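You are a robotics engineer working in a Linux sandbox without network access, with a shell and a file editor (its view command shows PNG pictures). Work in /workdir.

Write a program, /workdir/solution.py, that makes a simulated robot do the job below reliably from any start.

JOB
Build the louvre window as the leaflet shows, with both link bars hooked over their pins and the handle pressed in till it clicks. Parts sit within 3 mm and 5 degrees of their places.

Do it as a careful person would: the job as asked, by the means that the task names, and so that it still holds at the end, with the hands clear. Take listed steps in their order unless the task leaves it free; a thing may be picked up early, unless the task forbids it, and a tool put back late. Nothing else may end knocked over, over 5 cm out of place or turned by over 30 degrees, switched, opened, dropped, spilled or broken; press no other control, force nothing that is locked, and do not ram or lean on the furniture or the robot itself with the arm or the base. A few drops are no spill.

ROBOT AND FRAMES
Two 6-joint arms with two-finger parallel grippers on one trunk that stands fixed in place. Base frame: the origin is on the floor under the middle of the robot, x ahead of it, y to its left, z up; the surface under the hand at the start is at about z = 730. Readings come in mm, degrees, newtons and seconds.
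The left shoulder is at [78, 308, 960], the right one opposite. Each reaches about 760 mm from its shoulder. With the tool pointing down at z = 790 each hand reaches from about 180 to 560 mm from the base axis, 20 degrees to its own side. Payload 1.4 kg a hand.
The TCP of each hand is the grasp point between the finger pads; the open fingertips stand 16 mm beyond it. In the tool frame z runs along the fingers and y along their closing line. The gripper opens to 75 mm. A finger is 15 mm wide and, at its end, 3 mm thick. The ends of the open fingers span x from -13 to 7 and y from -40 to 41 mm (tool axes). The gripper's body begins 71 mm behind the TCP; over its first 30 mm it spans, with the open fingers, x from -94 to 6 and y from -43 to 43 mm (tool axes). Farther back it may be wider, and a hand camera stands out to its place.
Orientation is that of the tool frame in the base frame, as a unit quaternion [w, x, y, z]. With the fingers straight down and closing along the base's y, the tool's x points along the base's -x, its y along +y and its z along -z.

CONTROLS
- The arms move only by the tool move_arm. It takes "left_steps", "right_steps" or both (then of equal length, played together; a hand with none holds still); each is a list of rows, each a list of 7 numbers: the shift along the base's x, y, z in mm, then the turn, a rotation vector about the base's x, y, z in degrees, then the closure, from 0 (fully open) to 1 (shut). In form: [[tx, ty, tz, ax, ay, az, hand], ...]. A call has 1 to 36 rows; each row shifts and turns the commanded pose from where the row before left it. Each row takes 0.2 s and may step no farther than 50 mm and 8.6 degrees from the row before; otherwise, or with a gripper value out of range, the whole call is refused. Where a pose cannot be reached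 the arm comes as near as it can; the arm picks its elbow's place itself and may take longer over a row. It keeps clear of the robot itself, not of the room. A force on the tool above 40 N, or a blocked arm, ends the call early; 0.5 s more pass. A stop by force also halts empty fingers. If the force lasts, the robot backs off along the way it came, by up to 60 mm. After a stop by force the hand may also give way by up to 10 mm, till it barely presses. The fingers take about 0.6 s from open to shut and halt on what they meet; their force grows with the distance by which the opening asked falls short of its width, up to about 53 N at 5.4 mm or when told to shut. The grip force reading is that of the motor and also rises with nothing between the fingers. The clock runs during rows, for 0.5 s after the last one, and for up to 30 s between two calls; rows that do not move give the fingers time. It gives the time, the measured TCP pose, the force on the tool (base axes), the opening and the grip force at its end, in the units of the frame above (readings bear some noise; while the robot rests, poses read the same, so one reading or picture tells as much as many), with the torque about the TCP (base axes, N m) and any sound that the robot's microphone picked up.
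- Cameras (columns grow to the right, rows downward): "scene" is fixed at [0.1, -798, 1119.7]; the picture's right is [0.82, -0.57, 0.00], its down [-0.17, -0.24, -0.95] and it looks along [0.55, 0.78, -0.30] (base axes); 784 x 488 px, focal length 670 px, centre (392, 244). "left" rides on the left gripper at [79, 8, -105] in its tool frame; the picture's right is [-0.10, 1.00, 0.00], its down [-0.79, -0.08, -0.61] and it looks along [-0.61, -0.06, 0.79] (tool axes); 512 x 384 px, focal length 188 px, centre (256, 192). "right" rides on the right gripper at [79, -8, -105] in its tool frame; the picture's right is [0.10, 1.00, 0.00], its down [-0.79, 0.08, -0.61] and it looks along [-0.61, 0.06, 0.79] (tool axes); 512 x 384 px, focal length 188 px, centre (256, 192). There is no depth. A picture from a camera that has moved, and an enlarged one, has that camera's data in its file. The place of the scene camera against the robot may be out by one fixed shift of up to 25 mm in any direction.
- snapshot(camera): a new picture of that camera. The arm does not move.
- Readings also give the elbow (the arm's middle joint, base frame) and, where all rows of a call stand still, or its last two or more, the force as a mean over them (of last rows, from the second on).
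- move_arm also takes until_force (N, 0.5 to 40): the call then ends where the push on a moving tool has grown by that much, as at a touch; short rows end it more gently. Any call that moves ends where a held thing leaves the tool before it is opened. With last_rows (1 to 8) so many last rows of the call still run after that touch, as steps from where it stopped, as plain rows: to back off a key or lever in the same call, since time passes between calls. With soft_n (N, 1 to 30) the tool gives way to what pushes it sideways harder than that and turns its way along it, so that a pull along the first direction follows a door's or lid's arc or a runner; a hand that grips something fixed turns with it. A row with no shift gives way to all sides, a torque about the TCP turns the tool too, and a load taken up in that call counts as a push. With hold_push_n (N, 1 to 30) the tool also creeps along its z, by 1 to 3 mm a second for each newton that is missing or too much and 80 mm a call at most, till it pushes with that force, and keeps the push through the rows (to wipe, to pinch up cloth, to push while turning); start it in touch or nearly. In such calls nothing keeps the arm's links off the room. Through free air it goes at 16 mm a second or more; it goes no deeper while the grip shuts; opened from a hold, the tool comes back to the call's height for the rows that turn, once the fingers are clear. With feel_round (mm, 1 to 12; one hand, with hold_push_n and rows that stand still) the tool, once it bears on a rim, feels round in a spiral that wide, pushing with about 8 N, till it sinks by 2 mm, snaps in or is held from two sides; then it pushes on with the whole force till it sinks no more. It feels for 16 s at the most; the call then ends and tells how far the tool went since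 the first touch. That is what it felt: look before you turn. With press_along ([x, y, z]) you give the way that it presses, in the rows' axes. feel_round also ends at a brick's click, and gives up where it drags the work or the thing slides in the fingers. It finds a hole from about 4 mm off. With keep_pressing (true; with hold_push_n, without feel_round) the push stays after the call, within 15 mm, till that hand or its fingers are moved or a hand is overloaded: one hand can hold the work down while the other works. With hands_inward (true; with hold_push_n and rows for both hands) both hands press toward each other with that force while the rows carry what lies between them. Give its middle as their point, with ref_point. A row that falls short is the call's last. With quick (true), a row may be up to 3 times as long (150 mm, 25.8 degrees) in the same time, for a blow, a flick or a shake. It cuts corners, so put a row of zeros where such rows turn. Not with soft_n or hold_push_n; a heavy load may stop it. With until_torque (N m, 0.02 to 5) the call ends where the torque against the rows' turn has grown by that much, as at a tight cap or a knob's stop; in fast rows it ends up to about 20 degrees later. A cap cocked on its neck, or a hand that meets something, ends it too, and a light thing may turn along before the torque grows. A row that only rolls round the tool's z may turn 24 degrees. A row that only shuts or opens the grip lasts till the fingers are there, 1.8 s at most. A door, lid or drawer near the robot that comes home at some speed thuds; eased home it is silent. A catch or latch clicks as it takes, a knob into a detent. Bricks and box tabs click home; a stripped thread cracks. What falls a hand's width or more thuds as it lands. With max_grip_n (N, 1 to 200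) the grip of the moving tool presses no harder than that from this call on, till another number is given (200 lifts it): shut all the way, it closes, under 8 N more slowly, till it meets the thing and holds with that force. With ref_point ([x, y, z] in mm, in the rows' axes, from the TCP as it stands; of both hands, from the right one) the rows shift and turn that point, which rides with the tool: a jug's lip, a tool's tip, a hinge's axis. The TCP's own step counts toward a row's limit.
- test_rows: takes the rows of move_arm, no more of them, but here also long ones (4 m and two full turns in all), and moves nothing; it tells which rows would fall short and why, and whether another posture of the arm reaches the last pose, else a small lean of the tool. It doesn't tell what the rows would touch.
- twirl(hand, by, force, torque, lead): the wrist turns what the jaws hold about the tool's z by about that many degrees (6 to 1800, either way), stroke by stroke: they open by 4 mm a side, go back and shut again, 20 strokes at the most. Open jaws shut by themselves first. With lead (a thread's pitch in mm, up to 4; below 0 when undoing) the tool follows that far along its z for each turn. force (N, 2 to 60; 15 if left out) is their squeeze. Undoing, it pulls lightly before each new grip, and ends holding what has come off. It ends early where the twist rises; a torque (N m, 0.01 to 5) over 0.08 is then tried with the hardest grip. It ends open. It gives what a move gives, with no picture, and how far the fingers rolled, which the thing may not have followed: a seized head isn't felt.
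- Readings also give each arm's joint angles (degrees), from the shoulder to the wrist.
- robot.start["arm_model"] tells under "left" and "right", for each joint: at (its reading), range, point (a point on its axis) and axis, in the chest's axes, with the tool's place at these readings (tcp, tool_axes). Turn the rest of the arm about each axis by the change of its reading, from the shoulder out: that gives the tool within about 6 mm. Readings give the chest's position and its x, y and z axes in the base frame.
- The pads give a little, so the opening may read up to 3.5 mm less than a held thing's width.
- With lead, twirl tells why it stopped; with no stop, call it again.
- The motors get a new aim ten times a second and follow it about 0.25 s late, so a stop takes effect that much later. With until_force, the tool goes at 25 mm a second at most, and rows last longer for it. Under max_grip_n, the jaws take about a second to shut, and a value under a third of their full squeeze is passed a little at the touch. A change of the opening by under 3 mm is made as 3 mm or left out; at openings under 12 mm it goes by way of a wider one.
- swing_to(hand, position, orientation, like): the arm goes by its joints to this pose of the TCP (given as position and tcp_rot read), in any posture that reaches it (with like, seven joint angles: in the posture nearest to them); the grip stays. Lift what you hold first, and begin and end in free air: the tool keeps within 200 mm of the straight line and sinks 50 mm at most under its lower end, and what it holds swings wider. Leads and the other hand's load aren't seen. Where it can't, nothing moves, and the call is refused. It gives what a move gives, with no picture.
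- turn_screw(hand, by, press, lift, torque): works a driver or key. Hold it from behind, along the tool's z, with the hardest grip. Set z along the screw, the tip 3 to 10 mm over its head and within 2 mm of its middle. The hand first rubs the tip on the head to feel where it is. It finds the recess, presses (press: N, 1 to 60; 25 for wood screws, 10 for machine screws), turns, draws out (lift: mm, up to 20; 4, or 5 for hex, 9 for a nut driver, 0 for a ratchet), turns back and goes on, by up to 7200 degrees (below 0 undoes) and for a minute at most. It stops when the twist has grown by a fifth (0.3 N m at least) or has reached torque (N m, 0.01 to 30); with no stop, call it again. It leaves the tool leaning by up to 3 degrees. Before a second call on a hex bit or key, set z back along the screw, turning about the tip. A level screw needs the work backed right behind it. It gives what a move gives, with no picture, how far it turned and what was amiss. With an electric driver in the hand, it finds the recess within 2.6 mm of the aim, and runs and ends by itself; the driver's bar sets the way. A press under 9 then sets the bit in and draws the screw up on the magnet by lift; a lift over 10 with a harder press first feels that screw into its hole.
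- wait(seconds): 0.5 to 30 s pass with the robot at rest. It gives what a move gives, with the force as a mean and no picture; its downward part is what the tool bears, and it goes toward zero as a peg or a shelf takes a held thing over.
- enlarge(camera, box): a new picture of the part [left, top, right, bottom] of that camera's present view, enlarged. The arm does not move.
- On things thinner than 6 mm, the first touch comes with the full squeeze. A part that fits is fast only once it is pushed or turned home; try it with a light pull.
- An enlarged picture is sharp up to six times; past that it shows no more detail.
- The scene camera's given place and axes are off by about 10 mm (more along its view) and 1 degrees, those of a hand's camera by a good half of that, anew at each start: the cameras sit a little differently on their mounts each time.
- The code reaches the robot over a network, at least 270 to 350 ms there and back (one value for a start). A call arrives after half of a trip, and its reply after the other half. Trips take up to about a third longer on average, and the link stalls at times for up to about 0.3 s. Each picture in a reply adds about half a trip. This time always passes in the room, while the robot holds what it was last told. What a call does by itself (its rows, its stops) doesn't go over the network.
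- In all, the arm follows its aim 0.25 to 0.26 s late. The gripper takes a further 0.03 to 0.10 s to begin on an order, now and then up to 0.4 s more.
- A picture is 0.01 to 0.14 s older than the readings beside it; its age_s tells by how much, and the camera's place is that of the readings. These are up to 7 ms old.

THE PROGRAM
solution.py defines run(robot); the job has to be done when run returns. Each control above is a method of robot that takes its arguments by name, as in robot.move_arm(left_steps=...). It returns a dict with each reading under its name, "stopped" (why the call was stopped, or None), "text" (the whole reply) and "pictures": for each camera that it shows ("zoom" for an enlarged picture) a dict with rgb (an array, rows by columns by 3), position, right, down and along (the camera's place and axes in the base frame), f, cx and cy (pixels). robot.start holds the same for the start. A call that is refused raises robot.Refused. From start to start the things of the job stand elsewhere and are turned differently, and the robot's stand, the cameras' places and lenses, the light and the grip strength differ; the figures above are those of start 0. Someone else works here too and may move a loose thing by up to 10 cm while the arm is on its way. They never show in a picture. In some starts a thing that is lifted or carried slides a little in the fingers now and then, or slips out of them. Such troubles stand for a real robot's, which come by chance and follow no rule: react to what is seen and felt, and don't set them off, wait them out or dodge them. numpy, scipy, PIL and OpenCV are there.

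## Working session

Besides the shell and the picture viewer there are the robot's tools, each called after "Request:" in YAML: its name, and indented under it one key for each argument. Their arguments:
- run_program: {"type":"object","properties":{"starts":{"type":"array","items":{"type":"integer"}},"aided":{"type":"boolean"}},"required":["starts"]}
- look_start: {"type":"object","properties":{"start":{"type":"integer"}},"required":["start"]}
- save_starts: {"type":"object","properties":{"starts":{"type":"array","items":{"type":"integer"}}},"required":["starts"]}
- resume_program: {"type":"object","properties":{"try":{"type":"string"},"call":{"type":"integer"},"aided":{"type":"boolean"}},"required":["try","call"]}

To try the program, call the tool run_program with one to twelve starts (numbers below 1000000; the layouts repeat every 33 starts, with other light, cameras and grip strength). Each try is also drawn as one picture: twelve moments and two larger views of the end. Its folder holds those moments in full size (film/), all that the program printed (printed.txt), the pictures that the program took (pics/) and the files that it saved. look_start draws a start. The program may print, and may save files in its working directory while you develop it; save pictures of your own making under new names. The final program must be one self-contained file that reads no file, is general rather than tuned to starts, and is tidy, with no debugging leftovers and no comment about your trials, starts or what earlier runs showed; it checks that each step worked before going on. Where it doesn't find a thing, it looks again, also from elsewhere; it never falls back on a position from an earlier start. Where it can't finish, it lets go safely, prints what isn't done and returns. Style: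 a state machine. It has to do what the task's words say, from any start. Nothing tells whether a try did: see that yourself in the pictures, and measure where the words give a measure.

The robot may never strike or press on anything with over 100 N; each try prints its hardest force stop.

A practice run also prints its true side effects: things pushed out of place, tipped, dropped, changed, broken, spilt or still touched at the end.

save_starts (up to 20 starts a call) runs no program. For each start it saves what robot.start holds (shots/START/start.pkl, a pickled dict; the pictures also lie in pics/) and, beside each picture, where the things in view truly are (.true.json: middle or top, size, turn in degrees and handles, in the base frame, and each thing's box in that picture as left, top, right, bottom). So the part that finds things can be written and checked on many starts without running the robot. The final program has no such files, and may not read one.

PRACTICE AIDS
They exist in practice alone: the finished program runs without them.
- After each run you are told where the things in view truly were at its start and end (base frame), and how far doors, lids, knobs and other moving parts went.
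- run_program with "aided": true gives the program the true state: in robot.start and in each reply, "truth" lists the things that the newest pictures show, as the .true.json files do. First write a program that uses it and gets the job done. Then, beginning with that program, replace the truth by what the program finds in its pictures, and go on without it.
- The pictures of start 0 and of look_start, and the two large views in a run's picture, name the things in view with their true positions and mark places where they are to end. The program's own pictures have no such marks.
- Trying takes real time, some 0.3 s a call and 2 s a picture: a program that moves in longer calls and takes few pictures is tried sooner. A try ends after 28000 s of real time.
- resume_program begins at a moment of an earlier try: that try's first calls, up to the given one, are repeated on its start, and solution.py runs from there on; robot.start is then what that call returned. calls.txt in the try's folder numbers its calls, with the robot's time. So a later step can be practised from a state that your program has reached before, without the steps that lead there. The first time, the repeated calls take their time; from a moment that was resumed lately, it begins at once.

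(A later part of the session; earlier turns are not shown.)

```bash
cd /workdir; cat src/h_skills.py
```

```text
# ---------------------------------------------------------------- handling parts

ON_TABLE = np.array([3, 3, 2.5, 2.5, 2.5, 3])
IN_HAND = np.array([4, 0.7, 4, 0.8, 5, 0.8])
IN_AIR = np.array([3, 3, 3, 2.5, 2.5, 2.5])
IN_SEAT = np.array([1.5, 1.5, 3, 2, 2, 2])
SIGHT_DOUBT = np.array([1.0, 1.0, 1.0, 0.3, 0.3, 0.3])
HOVER = 5.0
PECKS = ((0, 0), (0, 1.5), (0, -1.5), (1.3, 0), (-1.3, 0))


def squared(grip, grasp):
    """A part's pose in the hand once the pads have turned it flat and brought it to the middle."""
    axis = grip[:3, np.abs(grip[1, :3]).argmax()]
    spin = Rotation.align_vectors([[0, np.sign(axis[1]), 0]], [axis])[0].as_rotvec(degrees=True)
    grip = nudge(grip, [0, 0, 0, *spin], PAD)
    return shift(0, -put(grip @ grasp, PAD)[1], 0) @ grip


class Fitter(Planner):
    """Picks parts up, passes them from hand to hand, and seats them."""

    def reach(self, arm, tool):
        """Takes the hand to a pose in free air; the other arm steps aside if it is in the way."""
        other, q = self.other(arm), self.line(arm, tool, tool)[0]
        if between(self.balls(arm, fill([arm.q, q], 12)), self.balls(other)).min() < 60:
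            self.travel({other: REST, arm: q})
        else:
            self.travel({arm: q})

    def back_off(self, arm, distance=BACK_OFF):
        """Draws the hand back along its fingers, as far as the arm can."""
        tools = arm.tool @ shift(0, 0, -np.linspace(0, distance, 9))
        self.glide(arm, tools[np.isfinite(arm.ik(tools, margin=-1.5)[:, 0]).cumprod().sum() - 1], speed=20)

    def lift_clear(self, arm, least=0.0):
        """Lifts the hand straight up till it and its load are clear of all things, or as far as the arm can.

        A load that is caught is put back and let go.
        """
        start, heights = arm.tool, np.arange(least, 130, 10)
        q = arm.ik(shift(0, 0, heights) @ start, margin=-1)
        q = q[:np.isfinite(q[:, 0]).cumprod().sum()]
        height = heights[np.minimum(self.clearance(self.balls(arm, q)), 12).argmax()] if len(q) else 0
        if height:
            self.glide(arm, shift(0, 0, height) @ start, speed=12)
        if arm.held and arm.tool[2, 3] - start[2, 3] < min(height - 12, height / 2):
            self.glide(arm, start, speed=8, trust=0)
            self.let_go(arm, 8)
            self.frame.merit = 0.0
            raise Setback("the part is caught")

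    def release(self, arm, spare=12.0):
        """Opens the hand by so much on each side."""
        arm.held = None
        self.set_fingers(arm, arm.opening + 2 * spare)

    def let_go(self, arm, spare, distance=BACK_OFF):
        """Leaves the held part where it is, and draws the hand back."""
        arm.held.merit = 0.0
        self.things.append(arm.held)
        self.release(arm, spare)
        self.back_off(arm, distance)

    def make_out(self, views, part, twins, doubt, axes=np.eye(3)):
        """Sets a part's pose by the views, if need be turned to a twin's; returns how well they bear it out."""
        start, trials = part.T, []
        for k, twin in enumerate([np.eye(4), *twins]):
            part.T = start @ twin
            outlines = refit(views, part, doubt, self.random, axes, self.solids())
            share, length = support(outlines)
            trials.append((share * min(length / 100, 1) - 0.04 * bool(k), part.T, outlines))
            if trials[0][0] > 0.8:
                break
        share, part.T, outlines = max(trials, key=lambda trial: trial[0])
        dbg.fit("part %s" % np.round([100 * t[0] for t in trials]), outlines, part, start, self.frame if len(views) > 1 else None)  #DEV
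        return share

    def close_in(self, arm, part, grasp, width):
        """Takes the open hand in to the grasp and shuts it."""
        goal, opening = part.T @ grasp, FULL_OPENING * (1 - arm.closure)
        self.settle(arm, goal @ shift(0, 0, -20), goal[:3, 2], within=1.8)
        self.glide(arm, goal, speed=8, trust=0)
        short = -put(inv(goal), arm.tool[:3, 3])[2]
        if short < 6:
            self.set_fingers(arm, 0)
        dbg.log("closed", arm.side, "short %.1f" % short, "width", arm.opening, width, gap(arm.tool, goal))  #DEV
        if short >= 6 or not max(width - 4.5, SHUT) < arm.opening < width + 3:
            self.set_fingers(arm, opening)
            self.back_off(arm)
            raise Setback("the fingers did not close on the part as they should")
        arm.held, arm.width, arm.grip = part, width, squared(inv(arm.tool) @ part.T, grasp)

    def pick(self, kind, pick):
        """Picks a loose part up, after a last look from just in front of it; tells whether it lay as planned."""
        arm, part, planned = pick.arm, pick.part, pick.part.T
        part.failures += 1
        arm.closure = 1 - pick.opening / FULL_OPENING
        self.reach(arm, part.T @ pick.grasp @ shift(0, 0, -BACK_OFF))
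        part.merit = self.make_out([self.look(arm, part.corners)], part, kind.twins,
                                   IN_RACK if kind.shape in RACKS else ON_TABLE)
        if part.merit < max(kind.sure - 0.06 * (part.failures - 1), GLIMPSED):
            part.T, part.merit = planned, 0.0
            raise Setback(f"the {kind.name} is not where it was")
        if norm(gap(part.T @ pick.grasp, planned @ pick.grasp)) > 14:
            return False
        part.merit = 0.0
        self.close_in(arm, part, pick.grasp, pick.width)
        self.things.remove(part)
        part.failures = 0
        self.lift_clear(arm, kind.lift)
        return True

    def drag(self, drag):
        """Drags a part over the table under the shut fingertips."""
        arm, part = drag.arm, drag.part
        part.failures += 1
        arm.closure = 1.0
        self.reach(arm, shift(0, 0, 35) @ drag.tool)
        self.settle(arm, shift(0, 0, 6) @ drag.tool, -UP, within=2.0)
        self.glide(arm, drag.tool, speed=4, trust=0)
        part.T, part.merit = drag.motion @ part.T, 0.0
        self.bear_down(arm, drag.motion @ drag.tool, 4.0, put(arm.tool, FINGERTIP * UP))
        self.lift_clear(arm, 30)

    def lay_down(self, arm):
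        """Lays the held part on a free part of the table."""
        tool = self.plan_lay_down(arm)
        self.reach(arm, shift(0, 0, 45) @ tool)
        self.glide(arm, tool, speed=8, trust=0)
        self.let_go(arm, 8)

    def hand_over(self, giver, step):
        """Passes the held part to the other hand."""
        taker, part = self.other(giver), giver.held
        grasp, width, giving, taking = self.plan_handover(giver, step)
        taker.closure = 1 - (width + 28) / FULL_OPENING
        self.travel({giver: giving, taker: taking})
        view, felt = self.look(taker, part.corners), part.T
        share = self.make_out([view], part, (), IN_AIR * (1 + part.failures / 2))
        if share < GLIMPSED and not part.failures:
            raise Setback(f"the {step.kind.name} can't be made out in the hand")
        self.close_in(taker, Thing(part.shape, part.T if share > SURE else felt), grasp, width)
        taker.held = part
        self.release(giver)
        self.back_off(giver)

    def side_view(self, arm, postures, points):
        """Joint angles from which the other hand sees points from this hand's side, and is clear of its postures."""
        side, whim = arm.fk(postures[0])[:3, 1], self.random.normal(0, 80 * bool(arm.held.failures), 3)
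        q = self.vantage(self.other(arm), points, (220, 400),
                         lambda ways, _: 450 * (1 - np.abs(ways @ side)) + ways @ whim,
                         self.balls(arm, np.array(postures), load=False), skip=self.seated())
        return REST if q is None else q

    def examine(self, arm):
        """Has the other hand look at a held part that may have turned or slid far between the pads."""
        part, watcher, shape = arm.held, self.other(arm), arm.held.shape
        self.travel({watcher: self.side_view(arm, [arm.q], part.corners)})
        x, z, spin = grid(np.arange(-12, 13, 3), np.arange(-12, 13, 3), np.arange(-90, 91, 3))
        seeds, axes = arm.tool @ nudge(arm.grip, np.c_[x, 0 * x, z, 0 * x, spin, 0 * x], PAD), arm.tool[:3, :3]
        view = self.look(watcher, np.vstack(put(seeds[::20], shape.corners)), margin=0)
        to_tool, pad = inv(arm.tool), inv(arm.grip) @ shift(*PAD)

        def prior(poses):
            return -0.012 * norm(gap(to_tool @ poses @ pad, shift(*PAD)) / (IN_AIR * [2.5, 1, 2.5, 1, 15, 1])) ** 2

        doubt = np.diag(IN_AIR) @ np.kron(np.eye(2), axes.T)
        twins = [inv(part.T) @ found.T for by_colour in (False, True)
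                 for found in search([view], shape, seeds, doubt, (3, 1.5), 1, -9, self.random, prior, by_colour)]
        share = self.make_out([view], part, twins, IN_AIR, axes)
        slide = gap(to_tool @ part.T @ pad, shift(*PAD)) * [1, 0, 1, 0, 1, 0]
        dbg.log("slide", share, slide)  #DEV
        if share > 0.45 and norm(slide) > 7:
            arm.grip = nudge(arm.grip, slide, PAD)
        part.T = arm.tool @ arm.grip

    # -- seating

    def goal(self, arm, step, x=0.0, y=0.0, z=0.0):
        """The tool's pose that brings the held part to this offset from its seat."""
        return self.frame.T @ step.seat @ shift(x, y, z) @ inv(arm.grip)

    def offset(self, part, step, points):
        """Where these points of a part are, from their places when it is seated."""
        return put(inv(self.frame.T @ step.seat) @ part.T, points) - points

    def height(self, part, step):
        """How far the part's tips are above their places."""
        return self.offset(part, step, step.kind.tips)[:, 2].mean()

    def watch(self, arm, step, q):
        """Joint angles from which the other hand sees the seat from the side, while this arm comes down from q."""
        seats = self.frame.T @ step.seat @ shift(0, 0, [0, step.kind.entry])
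        down = self.line(arm, arm.fk(q), self.goal(arm, step))[-1]
        pressing = down + arm.yielding(down, -step.kind.forces[0] * UP, arm.fk(down)[:3, 3])
        return self.side_view(arm, [q, (q + down) / 2, down, pressing], np.vstack(put(seats, step.kind.shape.corners)))

    def frame_view(self, arm, landmarks):
        """A whole picture from a hand's camera with its pose set by the frame, or None if that is not seen."""
        view, trials = self.look(arm), []
        for rough in (False, True):
            outlines = self.orient(view, landmarks, rough)
            share, length = support(outlines)
            dbg.fit("frame " + arm.side, outlines, view, view.T_read)  #DEV
            trials.append((share * min(length / 400, 1), view.T))
            if trials[0][0] > 0.68:
                break
        share, view.T = max(trials, key=lambda trial: trial[0])
        return view if share > 0.52 else None

    def gauge(self, arm, step, part, doubt, twins=()):
        """Measures with both cameras where a part is against the frame, and where the frame is for this arm.

        Returns how well the pictures bear out the part's pose.
        """
        landmarks = [self.frame, *(each for each in self.seated() if each.shape is CLIP)]
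        points, guess = np.vstack([part.corners, put(self.frame.T @ step.seat, part.shape.corners)]), part.T
        wholes, closes, beliefs = [], [], []
        for each in (arm, self.other(arm)):
            whole = self.frame_view(each, landmarks)
            if whole:
                close = self.look(each, points, margin=20)
                close.T, wholes, closes = whole.T, wholes + [whole], closes + [close]
                beliefs += [Belief(whole, 4 * CAMERA_DOUBT), Belief(close, 0.15 * CAMERA_DOUBT, anchor=whole)]
            elif each is arm:
                self.frame.merit = 0.0
                raise Setback("the frame is not where it was")
        if arm.held:
            part.T = guess = closes[0].T @ inv(arm.mount()) @ arm.grip
        axes = (guess @ inv(arm.grip))[:3, :3]
        self.make_out(closes, part, twins, doubt + SIGHT_DOUBT, axes)
        beliefs.append(Belief(part, doubt, axes, anchor=closes[0]) if arm.held else Belief(part, doubt))
        outlines = adjust(wholes + closes, [*landmarks, part], beliefs, (2, 2, 1.5, 1.5, 1, 1), self.solids())
        share, length = support([outline for outline in outlines if outline.view in closes], part)
        dbg.fit("gauge", [outline for outline in outlines if outline.view in closes], part, guess, self.frame, wholes)  #DEV
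        world = arm.camera(arm.motors) @ inv(closes[0].T)
        self.move_frame(world @ self.frame.T)
        part.T = world @ part.T
        return share * min(length / 100, 1)

    def gauge_grip(self, arm, step, doubt):
        """Measures how the part sits in the hand."""
        part = arm.held
        share = self.gauge(arm, step, part, doubt)
        if share < SURE:
            share = self.gauge(arm, step, part, IN_HAND * [2.5, 1.5, 2.5, 1.5, 2.5, 1.5], step.kind.twins)
        if share < 0.5:
            raise Setback(f"the {step.kind.name} can't be made out in the hand")
        arm.grip = inv(arm.tool) @ part.T

    def hover(self, arm, step, x=0.0, y=0.0):
        """Brings the part's tips to just above the way in; a clip comes from inside the frame, along the jamb."""
        inward = float(step.kind is CLIPS)
        way = (self.frame.T @ step.seat)[:3, :3] @ unit([0.4 * inward, 0, -1])
        goal = self.goal(arm, step, x - inward, y, step.kind.entry + HOVER)
        self.settle(arm, goal, way, 0.9, put(arm.grip, step.kind.tips))

    def line_up(self, arm, step):
        """Brings the held part over its seat and measures it there; tells whether it sits in the hand as planned."""
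        kind, planned = step.kind, arm.grip
        above = self.goal(arm, step, -4.0 * (kind is CLIPS), 0, kind.rise)
        q = self.line(arm, above, above)[0]
        self.travel({self.other(arm): self.watch(arm, step, q), arm: q})
        self.gauge_grip(arm, step, IN_HAND)
        if norm(gap(arm.grip, planned)[3:]) > 12:
            return False
        for _ in range(3):
            self.hover(arm, step)
            before = self.offset(arm.held, step, kind.tips)
            self.gauge_grip(arm, step, IN_HAND / 2)
            change = self.offset(arm.held, step, kind.tips) - before
            dbg.log("change", change.ravel(), "now", self.offset(arm.held, step, kind.tips).ravel())  #DEV
            if np.abs(change).max() < 3:
                return True
        raise Setback(f"the {kind.name} does not keep still")

    def enter(self, arm, step):
        """Lowers the lined-up part into the way in; where it meets the rim, it tries a little to each side.

        A clip that stops at the end of its tongue's taper is turned to and fro.
        """
        kind, part = step.kind, arm.held
        depth = 17 if kind is BARS else 12
        for x, y in PECKS:
            miss = self.offset(part, step, kind.tips) - [x - (kind is CLIPS), y, kind.entry + HOVER]
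            if norm(miss * [1, 1, 0.35]).max() > 1:
                self.hover(arm, step, x, y)
            self.glide(arm, *(self.goal(arm, step, x, y, kind.entry + z) for z in (1, -depth)), speed=4, trust=0)
            dbg.log("peck", x, y, self.offset(part, step, kind.tips).ravel(), arm.force)  #DEV
            for twist in (3, -3) if kind is CLIPS else ():
                if kind.entry - depth + 6.5 < self.height(part, step) < kind.entry - 2:
                    self.glide(arm, nudge(self.goal(arm, step, x, y, kind.entry - depth - 4), [0, 0, 0, 0, 0, twist],
                                          put(part.T, kind.tips[0])), speed=3, trust=0)
                    dbg.log("twist", twist, self.offset(part, step, kind.tips).ravel(), arm.force)  #DEV
            if self.height(part, step) < kind.entry - depth + 6.5:
                return
            self.glide(arm, self.goal(arm, step, x, y, kind.entry + HOVER + 3), speed=8)
        raise Setback(f"the {kind.name} does not go in")

    def press_home(self, arm, step):
        """Lowers the part all the way and presses on it: the handle till it clicks, the others till they are down."""
        kind, part, clicks = step.kind, arm.held, self.clicks
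        self.glide(arm, self.goal(arm, step), speed=9, trust=0)
        for force in kind.forces:
            self.bear_down(arm, self.goal(arm, step), force, put(part.T, kind.tips.mean(0)))
            dbg.log("pressed", force, self.clicks - clicks, self.offset(part, step, kind.tips).ravel(), arm.force)  #DEV
            if self.clicks > clicks if kind is HANDLES else self.height(part, step) < 3:
                return
        if not (self.is_fast(arm) if kind is HANDLES else self.height(part, step) < 7):
            raise Setback(f"the {kind.name} does not go home")

    def is_fast(self, arm):
        """Tries the held part with a light pull."""
        start = arm.tool
        self.glide(arm, shift(0, 0, 16) @ start, speed=5, trust=0)
        if arm.tool[2, 3] > start[2, 3] + 6:
            return False
        self.ease_off(arm)
        return True

    def is_near(self, part, step, slack):
        """Whether a part's middle is near its place; a slat, whose ends the clips hide, gets more slack lengthwise."""
        miss = self.offset(part, step, part.shape.centre[None])[0]
        return norm(miss / [3 if step.kind is SLATS else 1, 1, 1]) < slack

    def check(self, arm, step, part):
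        """Looks at a part that was let go in its seat; tells whether it sits there."""
        part.T = self.frame.T @ step.seat
        part.merit = self.gauge(arm, step, part, IN_SEAT)
        dbg.log("seated", step.name, "%.2f" % part.merit, self.offset(part, step, part.shape.corners).mean(0))  #DEV
        return part.merit > 0.45 and self.is_near(part, step, 3.5)
```

```bash
cd /workdir; cat src/d_vision.py
```

```text
# ---------------------------------------------------------------- fitting models to pictures

CAMERA_DOUBT = np.array([1.0, 1.0, 1.0, 0.2, 0.2, 0.2])


def sample(image, pixels):
    flat = pixels.astype(np.float32).reshape(len(pixels), -1, 2)
    values = cv2.remap(image, flat[..., 0], flat[..., 1], cv2.INTER_LINEAR, borderMode=cv2.BORDER_REPLICATE)
    return values.reshape(pixels.shape[:-1] + image.shape[2:])


class View:
    """A hand camera's picture, with the camera's pose and the depth at which the robot blocks each pixel."""

    def __init__(self, picture, arm, balls):
        self.arm, self.motors, self.rgb = arm, arm.motors, picture["rgb"]
        self.f, self.c = picture["f"], np.array([picture["cx"], picture["cy"]]) - 0.5
        self.T, self.masks = arm.camera(self.motors), {}
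        self.blocked = np.full(self.rgb.shape[:2], 9999, np.uint16)
        centres, radii = put(inv(self.T), balls[:, :3]), balls[:, 3] * 1.05 + 1
        ahead = (centres[:, 2] > 5) & (norm(centres) > 1.3 * radii)
        centres, radii = centres[ahead], radii[ahead]
        widths = radii / np.sqrt(1 - (radii / norm(centres)) ** 2)
        rims = put(heading(centres, [1, 0, 0]), rod("z", (0, 0), [(0, 1)], 12)) * widths[:, None, None]
        rims += centres[:, None]
        corners = np.clip(rims[..., :2] / np.maximum(rims[..., 2:], 2) * self.f + self.c, -9000, 9000)
        depths = norm(centres) - radii
        for k in np.argsort(-depths):
            cv2.fillConvexPoly(self.blocked, corners[k].round().astype(np.int32), int(depths[k]))

    @property
    def eye(self):
        return self.T[:3, 3]

    @property
    def image(self):
        return self.rgb.astype(np.float32)

    def pixels(self, points):
        local = (points - self.eye) @ self.T[:3, :3]
        return local[..., :2] / np.maximum(local[..., 2:], 1) * self.f + self.c

    def probe(self, image, poses, points):
        """The image's values at the points of a thing, for each of its poses; NaN outside the picture."""
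        lens = np.array([[self.f, 0, self.c[0], 0], [0, self.f, self.c[1], 0], [0, 0, 1, 0]]) @ inv(self.T)
        points, values = np.swapaxes(points, -1, -2).astype(np.float32), []
        for k in range(0, len(poses), 2000):
            M = (lens @ poses[k:k + 2000]).astype(np.float32)
            x, y, z = np.swapaxes(M[..., :3] @ (points[k:k + 2000] if points.ndim == 3 else points) + M[..., 3:], 0, 1)
            z = np.maximum(z, 1)
            values.append(cv2.remap(image, x / z, y / z, cv2.INTER_LINEAR, borderValue=(np.nan,) * 4))
        return np.concatenate(values) if values else np.zeros((0, points.shape[-1]))

    def likeness(self, colour):
        """How well each pixel fits a colour, from 0 to 1; the wood in the picture sets the scale."""
        if colour not in self.masks:
            self.masks[colour] = self.mask(colour)
        return self.masks[colour]

    def mask(self, colour):
        red, green, blue = np.moveaxis(cv2.GaussianBlur(self.image, (0, 0), 0.8) + 1, -1, 0)
        wood = (red - blue > 0.2 * green) & (green > 50)
        wood |= wood.sum() < 500
        warmth, light = (red - blue) / max(np.percentile((red - blue)[wood], 45), 25), green / np.median(green[wood])
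        if colour == "dark":
            not_warm = (0.5 + 2 * np.maximum(0.45 - light, 0) - warmth) / 0.06
            not_blue = (0.3 - (blue - red - 8) / green) / 0.03
            return expit(np.minimum(not_warm, not_blue)) * expit((1.2 - light) / 0.08)
        if colour == "pale":
            return expit((0.6 - warmth / light) / 0.1) * expit((red / np.median(red[wood]) - 0.85) / 0.06)
        if colour == "orange":
            return expit((warmth / light - 1.35) / 0.12)
        if colour == "green":
            return expit((1.08 - red / green) / 0.03) * expit((0.97 - blue / green) / 0.02)
        size = 2 * int(6 * self.f / (self.eye[2] - TABLE)) + 3
        gleam = cv2.morphologyEx(blue, cv2.MORPH_TOPHAT, np.ones((size, size)))
        return expit((gleam - 22) / 6) * expit((0.8 - warmth) / 0.1)

    def without(self, things):
        """The same view with what these things cover left out."""
        view = copy.copy(self)
        view.blocked = self.blocked.copy()
        for thing in things:
            for corners in thing.shape.solids:
                corners = put(thing.T, corners)
                depth = (corners - self.eye) @ self.T[:3, 2] - 20
                cuts = [a + (b - a) * u / (u - v) for a, u in zip(corners[depth > 0], depth[depth > 0])
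                        for b, v in zip(corners[depth <= 0], depth[depth <= 0])]
                if depth.max() > 0:
                    pixels = self.pixels(np.vstack([corners[depth > 0], *cuts])).round().astype(np.int32)
                    cv2.fillConvexPoly(view.blocked, cv2.convexHull(pixels), 0)
        return view

    def unblocked(self, image):
        """The image with NaN where the robot is in the way."""
        image = image.astype(np.float32)
        image[self.blocked < 9999] = np.nan
        return image

    def rays(self, pixels):
        return unit(np.concatenate([(pixels - self.c) / self.f, np.ones(pixels.shape[:-1] + (1,))], -1)
                    @ self.T[:3, :3].T)

    def shows(self, points, pixels=None):
        """Which points lie in the picture and are not behind the robot."""
        pixels = self.pixels(points) if pixels is None else pixels
        inside = ((pixels > 2) & (pixels < np.array(self.blocked.shape[::-1]) - 3)).all(-1)
        inside &= (points - self.eye) @ self.T[:3, 2] > 20
        index = np.where(inside[..., None], pixels, 0).round().astype(int)
        return inside & (self.blocked[index[..., 1], index[..., 0]] > norm(points - self.eye))


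class Outline:
    """The edge points of a thing that a view should show, and where it does show edges near them."""

    def __init__(self, view, thing, others=()):
        shape, T = thing.shape, thing.T
        index, rim = shape.seen(put(inv(T), view.eye))
        points = put(T, shape.points[index])
        keep = view.shows(points)
        for other in others:
            if other is not thing and keep.any():
                offset, rays = other.centre - view.eye, unit(points - view.eye)
                near = keep & (offset @ offset - (rays @ offset) ** 2 < other.shape.radius ** 2)
                keep[near] = ~other.shape.hides(put(inv(other.T), view.eye), put(inv(other.T), points[near]))
        self.view, self.thing, self.index, self.rim = view, thing, index[keep], rim[keep]
        self.weight = shape.weight[self.index]
        self.project()

    def project(self):
        view, shape, T = self.view, self.thing.shape, self.thing.T
        self.points = put(T, shape.points[self.index])
        self.pixels = view.pixels(self.points)
        along = view.pixels(self.points + shape.tangents[self.index] @ T[:3, :3].T) - self.pixels
        outward = view.pixels(self.points + unit(shape.normals[self.index].sum(1)) @ T[:3, :3].T) - self.pixels
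        self.normals = unit(along)[:, ::-1] * [-1, 1]
        self.normals *= np.where(np.sum(outward * self.normals, 1) < 0, -1, 1)[:, None]
        self.scale = view.f / np.maximum((self.points - view.eye) @ view.T[:3, 2], 20)
        self.length = norm(along) * shape.length[self.index]

    def search(self, image, reach):
        """Finds the best edge within reach (mm) across each point: its offset in pixels and its strength."""
        self.reach = reach = max(1.5, reach * np.median(self.scale))
        step = max(0.5, reach / 16)
        offsets = np.arange(-np.ceil(reach / step) - 2, np.ceil(reach / step) + 3) * step
        along = self.normals[:, ::-1] * [-1, 1] * np.clip(self.length, 1, 9)[:, None] / 3
        across = self.pixels[:, None] + offsets[:, None] * self.normals[:, None]
        profile = sum(sample(image, across + k * along[:, None]) for k in (-1, 0, 1)) / 3
        slope = norm(profile[:, 2:] - profile[:, :-2]) * (4.6 / np.sqrt(profile.mean((1, 2)) + 4))[:, None]
        slope[:, 1:-1] = slope[:, 1:-1] / 2 + (slope[:, 2:] + slope[:, :-2]) / 4
        a, b, c = slope[:, :-2], slope[:, 1:-1], slope[:, 2:]
        merit = ((b >= a) & (b > c) & (b > 2.5)) * np.minimum(b, 25) ** 0.7 * np.exp(-(offsets[2:-2] / reach) ** 2)
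        best = np.arange(len(merit)), merit.argmax(1)
        a, b, c = a[best], b[best], c[best]
        self.offset = offsets[2:-2][best[1]] + step / 2 * np.clip((a - c) / np.minimum(a - 2 * b + c, -1e-6), -1, 1)
        self.strength = np.where(merit[best] > 0, np.minimum(b / 12, 1), 0)

    def equations(self):
        """Normal equations for a nudge of the thing about the base's origin."""
        view = self.view
        local = (self.points - view.eye) @ view.T[:3, :3]
        pull = np.c_[self.normals, -np.sum(self.normals * local[:, :2], 1) / local[:, 2]] @ view.T[:3, :3].T
        J = np.c_[pull, np.radians(np.cross(self.points, pull))] * self.scale[:, None]
        share = self.weight * np.minimum(self.length / self.scale / 10, 1) / (0.4 ** 2 + (0.25 * self.scale) ** 2)
        weight = share * self.strength / (1 + (self.offset / (0.4 * self.reach)) ** 2) ** 2
        return J.T @ (J * weight[:, None]), J.T @ (weight * self.offset)

    def rater(self, width):
        """A function that rates poses near the thing's by the contrast across these edges, width pixels a side."""
        view, shape = self.view, self.thing.shape
        image = view.unblocked(np.sqrt(cv2.GaussianBlur(view.image, (0, 0), 0.6 * width) + 4))
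        across = np.c_[self.normals, 0 * self.scale] @ view.T[:3, :3].T @ self.thing.T[:3, :3]
        across *= width / self.scale[:, None]
        points = np.vstack([shape.points[self.index] + across, shape.points[self.index] - across])
        weights = self.weight * self.length / np.maximum(self.scale, 3) * np.where(self.rim, 1, 0.6)

        def rate(poses):
            one, two = np.split(view.probe(image, poses, points), 2, axis=1)
            contrast = np.nan_to_num(np.einsum("pnc,pnc->pn", one - two, one - two))
            return contrast / (contrast + 2.0) @ weights

        return rate

    def support(self):
        """The length of outline (mm) that has an edge right on it, and the whole length."""
        length = self.weight * self.length / self.scale * np.where(self.rim, 1, 0.5)
        on = np.exp(-self.offset ** 2 / (0.8 ** 2 + (0.5 * self.scale) ** 2)) * np.minimum(2 * self.strength, 1)
        return np.array([length @ on, length.sum()])


def about_origin(point):
    """Maps a nudge about a point to the same nudge about the base's origin."""
    A = np.eye(6)
    A[:3, 3:] = np.radians(np.cross(point, np.eye(3))).T
    return A


class Belief:
    """Where a view or thing is thought to be, and how surely: doubts are along the axes given (or the base's).

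    With an anchor, the belief rides along with that view, as a held part does with its hand's camera.
    """

    def __init__(self, item, doubt, axes=np.eye(3), anchor=None):
        self.item, self.anchor = item, anchor
        self.pivot = item.shape.centre if isinstance(item, Thing) else np.zeros(3)
        self.guess = (inv(anchor.T) if anchor else np.eye(4)) @ item.T @ shift(*self.pivot)
        axes = np.kron(np.eye(2), axes)
        self.weight = axes @ np.diag(1 / np.square(doubt)) @ axes.T

    @property
    def point(self):
        return put(self.item.T, self.pivot)

    def miss(self):
        return gap(self.item.T @ shift(*self.pivot), self.anchor.T @ self.guess if self.anchor else self.guess)


def adjust(views, things, beliefs, reaches, others=()):
    """Moves the views and things that have a belief till the things' edges lie on those in the pictures.

    Returns the outlines as they end. The others only hide things.
    """
    slot = {id(belief.item): slice(6 * k, 6 * k + 6) for k, belief in enumerate(beliefs)}
    images, outlines = {id(view): view.image for view in views}, []
    for k, reach in enumerate([*reaches, reaches[-1]]):
        if k % 2 == 0:
            outlines = [Outline(view, thing, [*things, *others]) for view in views for thing in things]
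            outlines = [outline for outline in outlines if len(outline.index) > 3]
        for outline in outlines:
            outline.project()
            outline.search(images[id(outline.view)], reach)
        if k == len(reaches) or not beliefs:
            break
        levers = {id(belief.item): about_origin(belief.point) for belief in beliefs}
        H, g = np.zeros((6 * len(beliefs),) * 2), np.zeros(6 * len(beliefs))
        for belief in beliefs:
            J = np.zeros((6, len(g)))
            J[:, slot[id(belief.item)]] = np.eye(6)
            if id(belief.anchor) in slot:
                J[:, slot[id(belief.anchor)]] = -about_origin(-belief.point) @ levers[id(belief.anchor)]
            H, g = H + J.T @ belief.weight @ J, g - J.T @ belief.weight @ belief.miss()
        for outline in outlines:
            J = np.zeros((6, len(g)))
            for item, sign in ((outline.thing, 1), (outline.view, -1)):
                if id(item) in slot:
                    J[:, slot[id(item)]] = sign * levers[id(item)]
            A, b = outline.equations()
            H, g = H + J.T @ A @ J, g + J.T @ b
        step = np.linalg.solve(H, g)
        for belief in beliefs:
            belief.item.T = nudge(belief.item.T, step[slot[id(belief.item)]], belief.point)
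    return outlines


def support(outlines, thing=None):
    """The share of a thing's outline that the pictures bear out, and the length (mm) they bear out."""
    on, whole = sum((o.support() for o in outlines if thing in (None, o.thing)), np.zeros(2))
    return on / max(whole, 20), on


def appraiser(views, shape, centre, width, by_colour=True):
    """A function that rates any poses of the shape by its colour and by the contrast over width mm across its edges."""
    images = []
    for view in views:
        blur = max(0.6 * width * view.f / norm(centre - view.eye), 0.6)
        colour = view.likeness(shape.colour) if by_colour else np.ones(view.blocked.shape)
        layers = np.dstack([np.sqrt(view.image[..., ::2] + 4), colour])
        images.append(view.unblocked(cv2.GaussianBlur(layers, (0, 0), blur)))
    points, across, outer = np.split(shape.aspects, [3, 6], axis=2)
    pairs = np.concatenate([points - width * across, points + width * across], 1)

    def rate(poses):
        total, seen = 0, 0
        for view, image in zip(views, images):
            aspect = ((put(inv(poses), view.eye) - shape.centre) @ DIRECTIONS.T).argmax(1)
            step = np.subtract(*np.split(view.probe(image, poses, pairs[aspect]), 2, axis=1))
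            contrast = step[..., 0] ** 2 + step[..., 1] ** 2
            edges = contrast / (contrast + 1.0) + 0.5 * step[..., 2] * outer[aspect, :, 0]
            colour = view.probe(image, poses, shape.spots)[..., 2]
            total = total + np.nan_to_num(edges).mean(1) + 1.5 * np.nan_to_num(colour - 1).mean(1)
            seen = seen + np.isfinite(edges).mean(1)
        return total / np.maximum(seen, 0.7 * min(len(views), 3)) - np.maximum(1 - seen, 0)

    return lambda poses: np.concatenate([rate(poses[k:k + 4000]) for k in range(0, len(poses), 4000)])


def tint(views, colour, poses, points):
    """For each pose, how well the points show the colour: the mean over the views, less where few views see them."""
    values = np.array([view.probe(view.unblocked(view.likeness(colour)), poses, points) for view in views])
    return (np.nansum(values, 0) / np.maximum(np.isfinite(values).sum(0), min(len(views), 2))).mean(1)


def hunt(score, views, shape, seeds, reach, doubt, random, rounds=20, width=40, keep=8):
    """Improves the seed poses by ever smaller random nudges; returns the poses and their scores, best first.

    A nudge moves the shape by about reach mm as the views see it, and by no more than the doubt: six sizes along
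    and about the base's axes, or six nudges.
    """
    moved = put(nudge(seeds[:, None], np.eye(7, 6, -1), put(seeds, shape.centre)[:, None]), shape.corners)
    H = np.linalg.inv(doubt.T @ doubt) if np.ndim(doubt) == 2 else np.diag(1 / np.square(doubt))
    for view in views:
        rays = moved - view.eye
        J = ((unit(rays[:, 1:]) - unit(rays[:, :1])) * norm(rays[:, :1])[..., None]).reshape(len(seeds), 6, -1)
        H = H + J @ np.swapaxes(J, 1, 2) / (8 * len(views) * reach ** 2)
    best, merits, spreads = seeds, score(seeds), np.swapaxes(np.linalg.cholesky(np.linalg.inv(H)), 1, 2)
    for k in range(rounds):
        steps = random.normal(size=(len(best), width, 6)) @ spreads * 0.2 ** (k / rounds)
        steps *= random.uniform(0.15, 1, (len(best), width, 1))
        trials = nudge(best[:, None], steps, put(best, shape.centre)[:, None])
        scores = score(trials.reshape(-1, 4, 4)).reshape(len(best), width)
        rows, picks = np.arange(len(best)), scores.argmax(1)
        best = np.where((scores[rows, picks] > merits)[:, None, None], trials[rows, picks], best)
        merits = np.maximum(merits, scores[rows, picks])
        order = np.argsort(-merits)[:max(keep, int(0.87 * len(best)))]
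        best, merits, spreads = best[order], merits[order], spreads[order]
    return best, merits


def resting(shape, poses):
    """Rates poses by how likely it is that the shape has come to rest in them."""
    balls = carry(poses, shape.balls[::len(shape.balls) // 40 + 1])
    height = (balls[..., 2] - balls[..., 3]).min(-1) - TABLE
    inward = np.maximum(200 - balls[..., 0].mean(-1), 0)
    return -(np.minimum(height + 2, 0) / 12) ** 2 - np.clip(height - 2, 0, 60) / 400 - (inward / 30) ** 2


def spread_out(poses, merit, count):
    """So many of the poses with a merit above zero: the best of each square of the table first, then the next best."""
    order = np.argsort(-merit)[:np.sum(merit > 0)]
    cells = poses[order, :2, 3] // 42 @ [1000, 1]
    by_cell = np.argsort(cells, kind="stable")
    rank = np.arange(len(order)) - np.searchsorted(cells[by_cell], cells[by_cell])
    return poses[order[by_cell[np.argsort(rank, kind="stable")[:count]]]]


def tumbled(views, shape, low, high, solids, random):
    """Poses in which a long, dark thing may lie in a part of the table, judged by colour alone.

    Wide dark areas, such as the floor beyond the table's edge, are left out.
    """
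    axes = [*(np.arange(a, b, 7) for a, b in zip(low, high)), TABLE + np.arange(7, 72, 8)]
    spots = shift(*grid(*axes))
    merit = tint(views, shape.colour, spots, np.zeros((1, 3)))
    backdrop = grey_opening(merit.reshape([len(axis) for axis in axes]), (9, 9, 1), mode="nearest").ravel()
    merit -= np.maximum(backdrop + 0.2, 0.6)
    spots, merit = spots[merit > 0], merit[merit > 0]
    for thing in solids:
        merit[thing.distance(spots[:, :3, 3]) < 2] = 0
    yaw, pitch = grid(np.arange(0, 180, 12), (-55, -32, -14, 0, 14, 32, 55))
    slants = np.vstack([turn("z", yaw) @ turn("y", 90 + pitch), [np.eye(4)]])
    lines = (spread_out(spots, merit, 1800)[:, None] @ slants).reshape(-1, 4, 4)
    half, middle = np.ptp(shape.spots[:, 2]) / 2, np.median(shape.spots, 0)
    lines = lines[lines[:, 2, 3] - half * np.abs(lines[:, 2, 2]) > TABLE]
    merit = tint(views, shape.colour, lines, block([0], [0], np.linspace(-half, half, 7)))
    lines = random.permutation(spread_out(lines, merit - 0.6, 6000))[:1400]
    flip, roll = grid((0, 180), np.arange(0, 360, 45))
    return (lines[:, None] @ turn("x", flip) @ turn("z", roll) @ shift(*-middle)).reshape(-1, 4, 4)


def strewn(shape, low, high, random, count=120000):
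    """Poses in which a flat thing may stand, lie or lean in a part of the table."""
    leaning = random.random(count) < 0.4
    roll = np.where(leaning, random.uniform(0, 180, count), random.choice([0, 90, 90], count))
    poses = (shift(*random.uniform(low, high, (count, 2)).T, 0) @ turn("z", random.uniform(0, 360, count))
             @ turn("y", leaning * random.normal(0, 12, count)) @ turn("x", roll) @ shift(*-shape.centre))
    height = np.where(roll == 0, 6, random.choice([0, 0, 0, FRAME_TOP], count))
    return shift(0, 0, TABLE + height - put(poses, shape.corners)[..., 2].min(1)) @ poses


def search(views, shape, seeds, doubt, widths, limit, least, random, prior=lambda poses: 0, by_colour=True):
    """Up to so many things of the shape, found from the seeds; what one covers is left out for the next."""
    found = []
    while len(found) < limit and len(seeds):
        rest, poses, centre = [view.without(found) for view in views], seeds, put(seeds, shape.centre).mean(0)
        for stage, width in enumerate(widths, 1):
            rate = appraiser(rest, shape, centre, width, by_colour)
            scores = rate(poses) + prior(poses)
            if stage == 1:
                seeds = seeds[np.argsort(-scores)[:6 * len(seeds) // 10 + 1]]
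            poses = distinct(poses, scores, 48 // stage, 2 * width, shape.radius / 2)
            poses, scores = hunt(lambda poses: rate(poses) + prior(poses), views, shape, poses, 2.5 * width, doubt,
                                 random, 12, 30, 48 // (stage + 1))
        new, fill = [], np.c_[shape.spots, np.zeros(len(shape.spots))] if shape.balls is None else shape.balls
        for T, score in zip(poses, scores):
            if score > max(least, scores[0] - 0.25) and len(found + new) < limit and all(
                    thing.clearance(carry(T, fill)) > (15 if thing in new else -3) for thing in found + new):
                new.append(Thing(shape, T))
                new[-1].score = score  #DEV
        for thing in new:
            seeds = seeds[thing.distance(put(seeds, shape.spots[::4])).min(1, initial=9) > min(shape.radius / 8 - 7, 8)]
        found += new
        if not new:
            break
    return found


def register(view, things, doubt, random, others=()):
    """Sets a view's pose by things whose places are known; returns their outlines."""
    outlines = [Outline(view, thing, [*things, *others]) for thing in things]
    outlines = [outline for outline in outlines if len(outline.index) > 10]
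    if outlines:
        first, worlds = outlines[0].thing, nudge(np.eye(4), random.normal(size=(1500, 6)) * doubt, view.eye)
        for size, count in ((2.5, 24), (1.2, 6)):
            raters = [(outline.rater(max(size * np.median(outline.scale), 0.9)), outline.thing) for outline in outlines]

            def score(poses):
                slip = norm(gap(first.T @ inv(poses) @ view.T, view.T) / doubt)
                return sum(rate(poses @ inv(first.T) @ thing.T) for rate, thing in raters) / (1 + 0.012 * slip ** 2)

            seeds = (worlds @ first.T)[np.argsort(-score(worlds @ first.T))[:count]]
            worlds = hunt(score, [view], first.shape, seeds, 2 * size, 2 * doubt, random, 12, 24, 6)[0] @ inv(first.T)
        view.T = inv(worlds[0]) @ view.T
    return adjust([view], things, [Belief(view, doubt)], (2, 2, 1.5, 1.5), others)


def refit(views, part, doubt, random, axes=np.eye(3), others=()):
    """Sets a part's pose, which is known but for the doubt (along the axes); returns its outlines."""
    shape, spread = part.shape, np.diag(doubt) @ np.kron(np.eye(2), axes.T)
    belief, start, trials = Belief(part, doubt, axes), part.T @ shift(*shape.centre), []

    def prior(poses):
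        return -0.012 * norm(gap(poses @ shift(*shape.centre), start) @ np.linalg.inv(spread)) ** 2

    seeds = nudge(part.T, random.normal(size=(2500, 6)) * random.uniform(0, 1.5, (2500, 1)) @ spread, part.centre)
    guess, centre = part.T, part.centre
    for by_colour in (False,) if shape is BAR else (True, False):
        poses = seeds
        for width, count in ((1.6, 32), (0.8, 12)):
            rate = appraiser(views, shape, centre, width, by_colour)
            poses = distinct(poses, rate(poses) + prior(poses), count, 2 * width, shape.radius / 2)
            poses, scores = hunt(lambda poses: rate(poses) + prior(poses), views, shape, poses, 2.5 * width, spread,
                                 random, 12, 30, 2 * count // 3)
        for part.T in [*distinct(poses, scores, 4, 2, shape.radius / 2), guess]:
            outlines = adjust(views, [part], [belief], (1.5, 1.5, 1, 1), others)
            trials.append((support(outlines)[0] + 0.8 * prior(part.T), part.T, outlines))
        merits = [merit for merit, _, _ in trials] + 0.3 * rate(np.array([T for _, T, _ in trials]))
        _, part.T, outlines = trials[merits.argmax()]
        if support(outlines)[0] > 0.68:
            break
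    return outlines


def distinct(poses, scores, count, apart, lever=100.0):
    """The best poses, each at least so far from the better ones; a turn counts as its way at this lever."""
    order = np.argsort(-scores)[:200 * count]
    poses = poses[order]
    marks = np.c_[poses[:, :3, 3], poses[:, :3, :3].reshape(-1, 9) * lever / np.sqrt(2)]
    free, chosen = np.ones(len(poses), bool), []
    while free.any() and len(chosen) < count:
        chosen.append(free.argmax())
        free &= norm(marks - marks[chosen[-1]]) > apart
    return poses[chosen]
```

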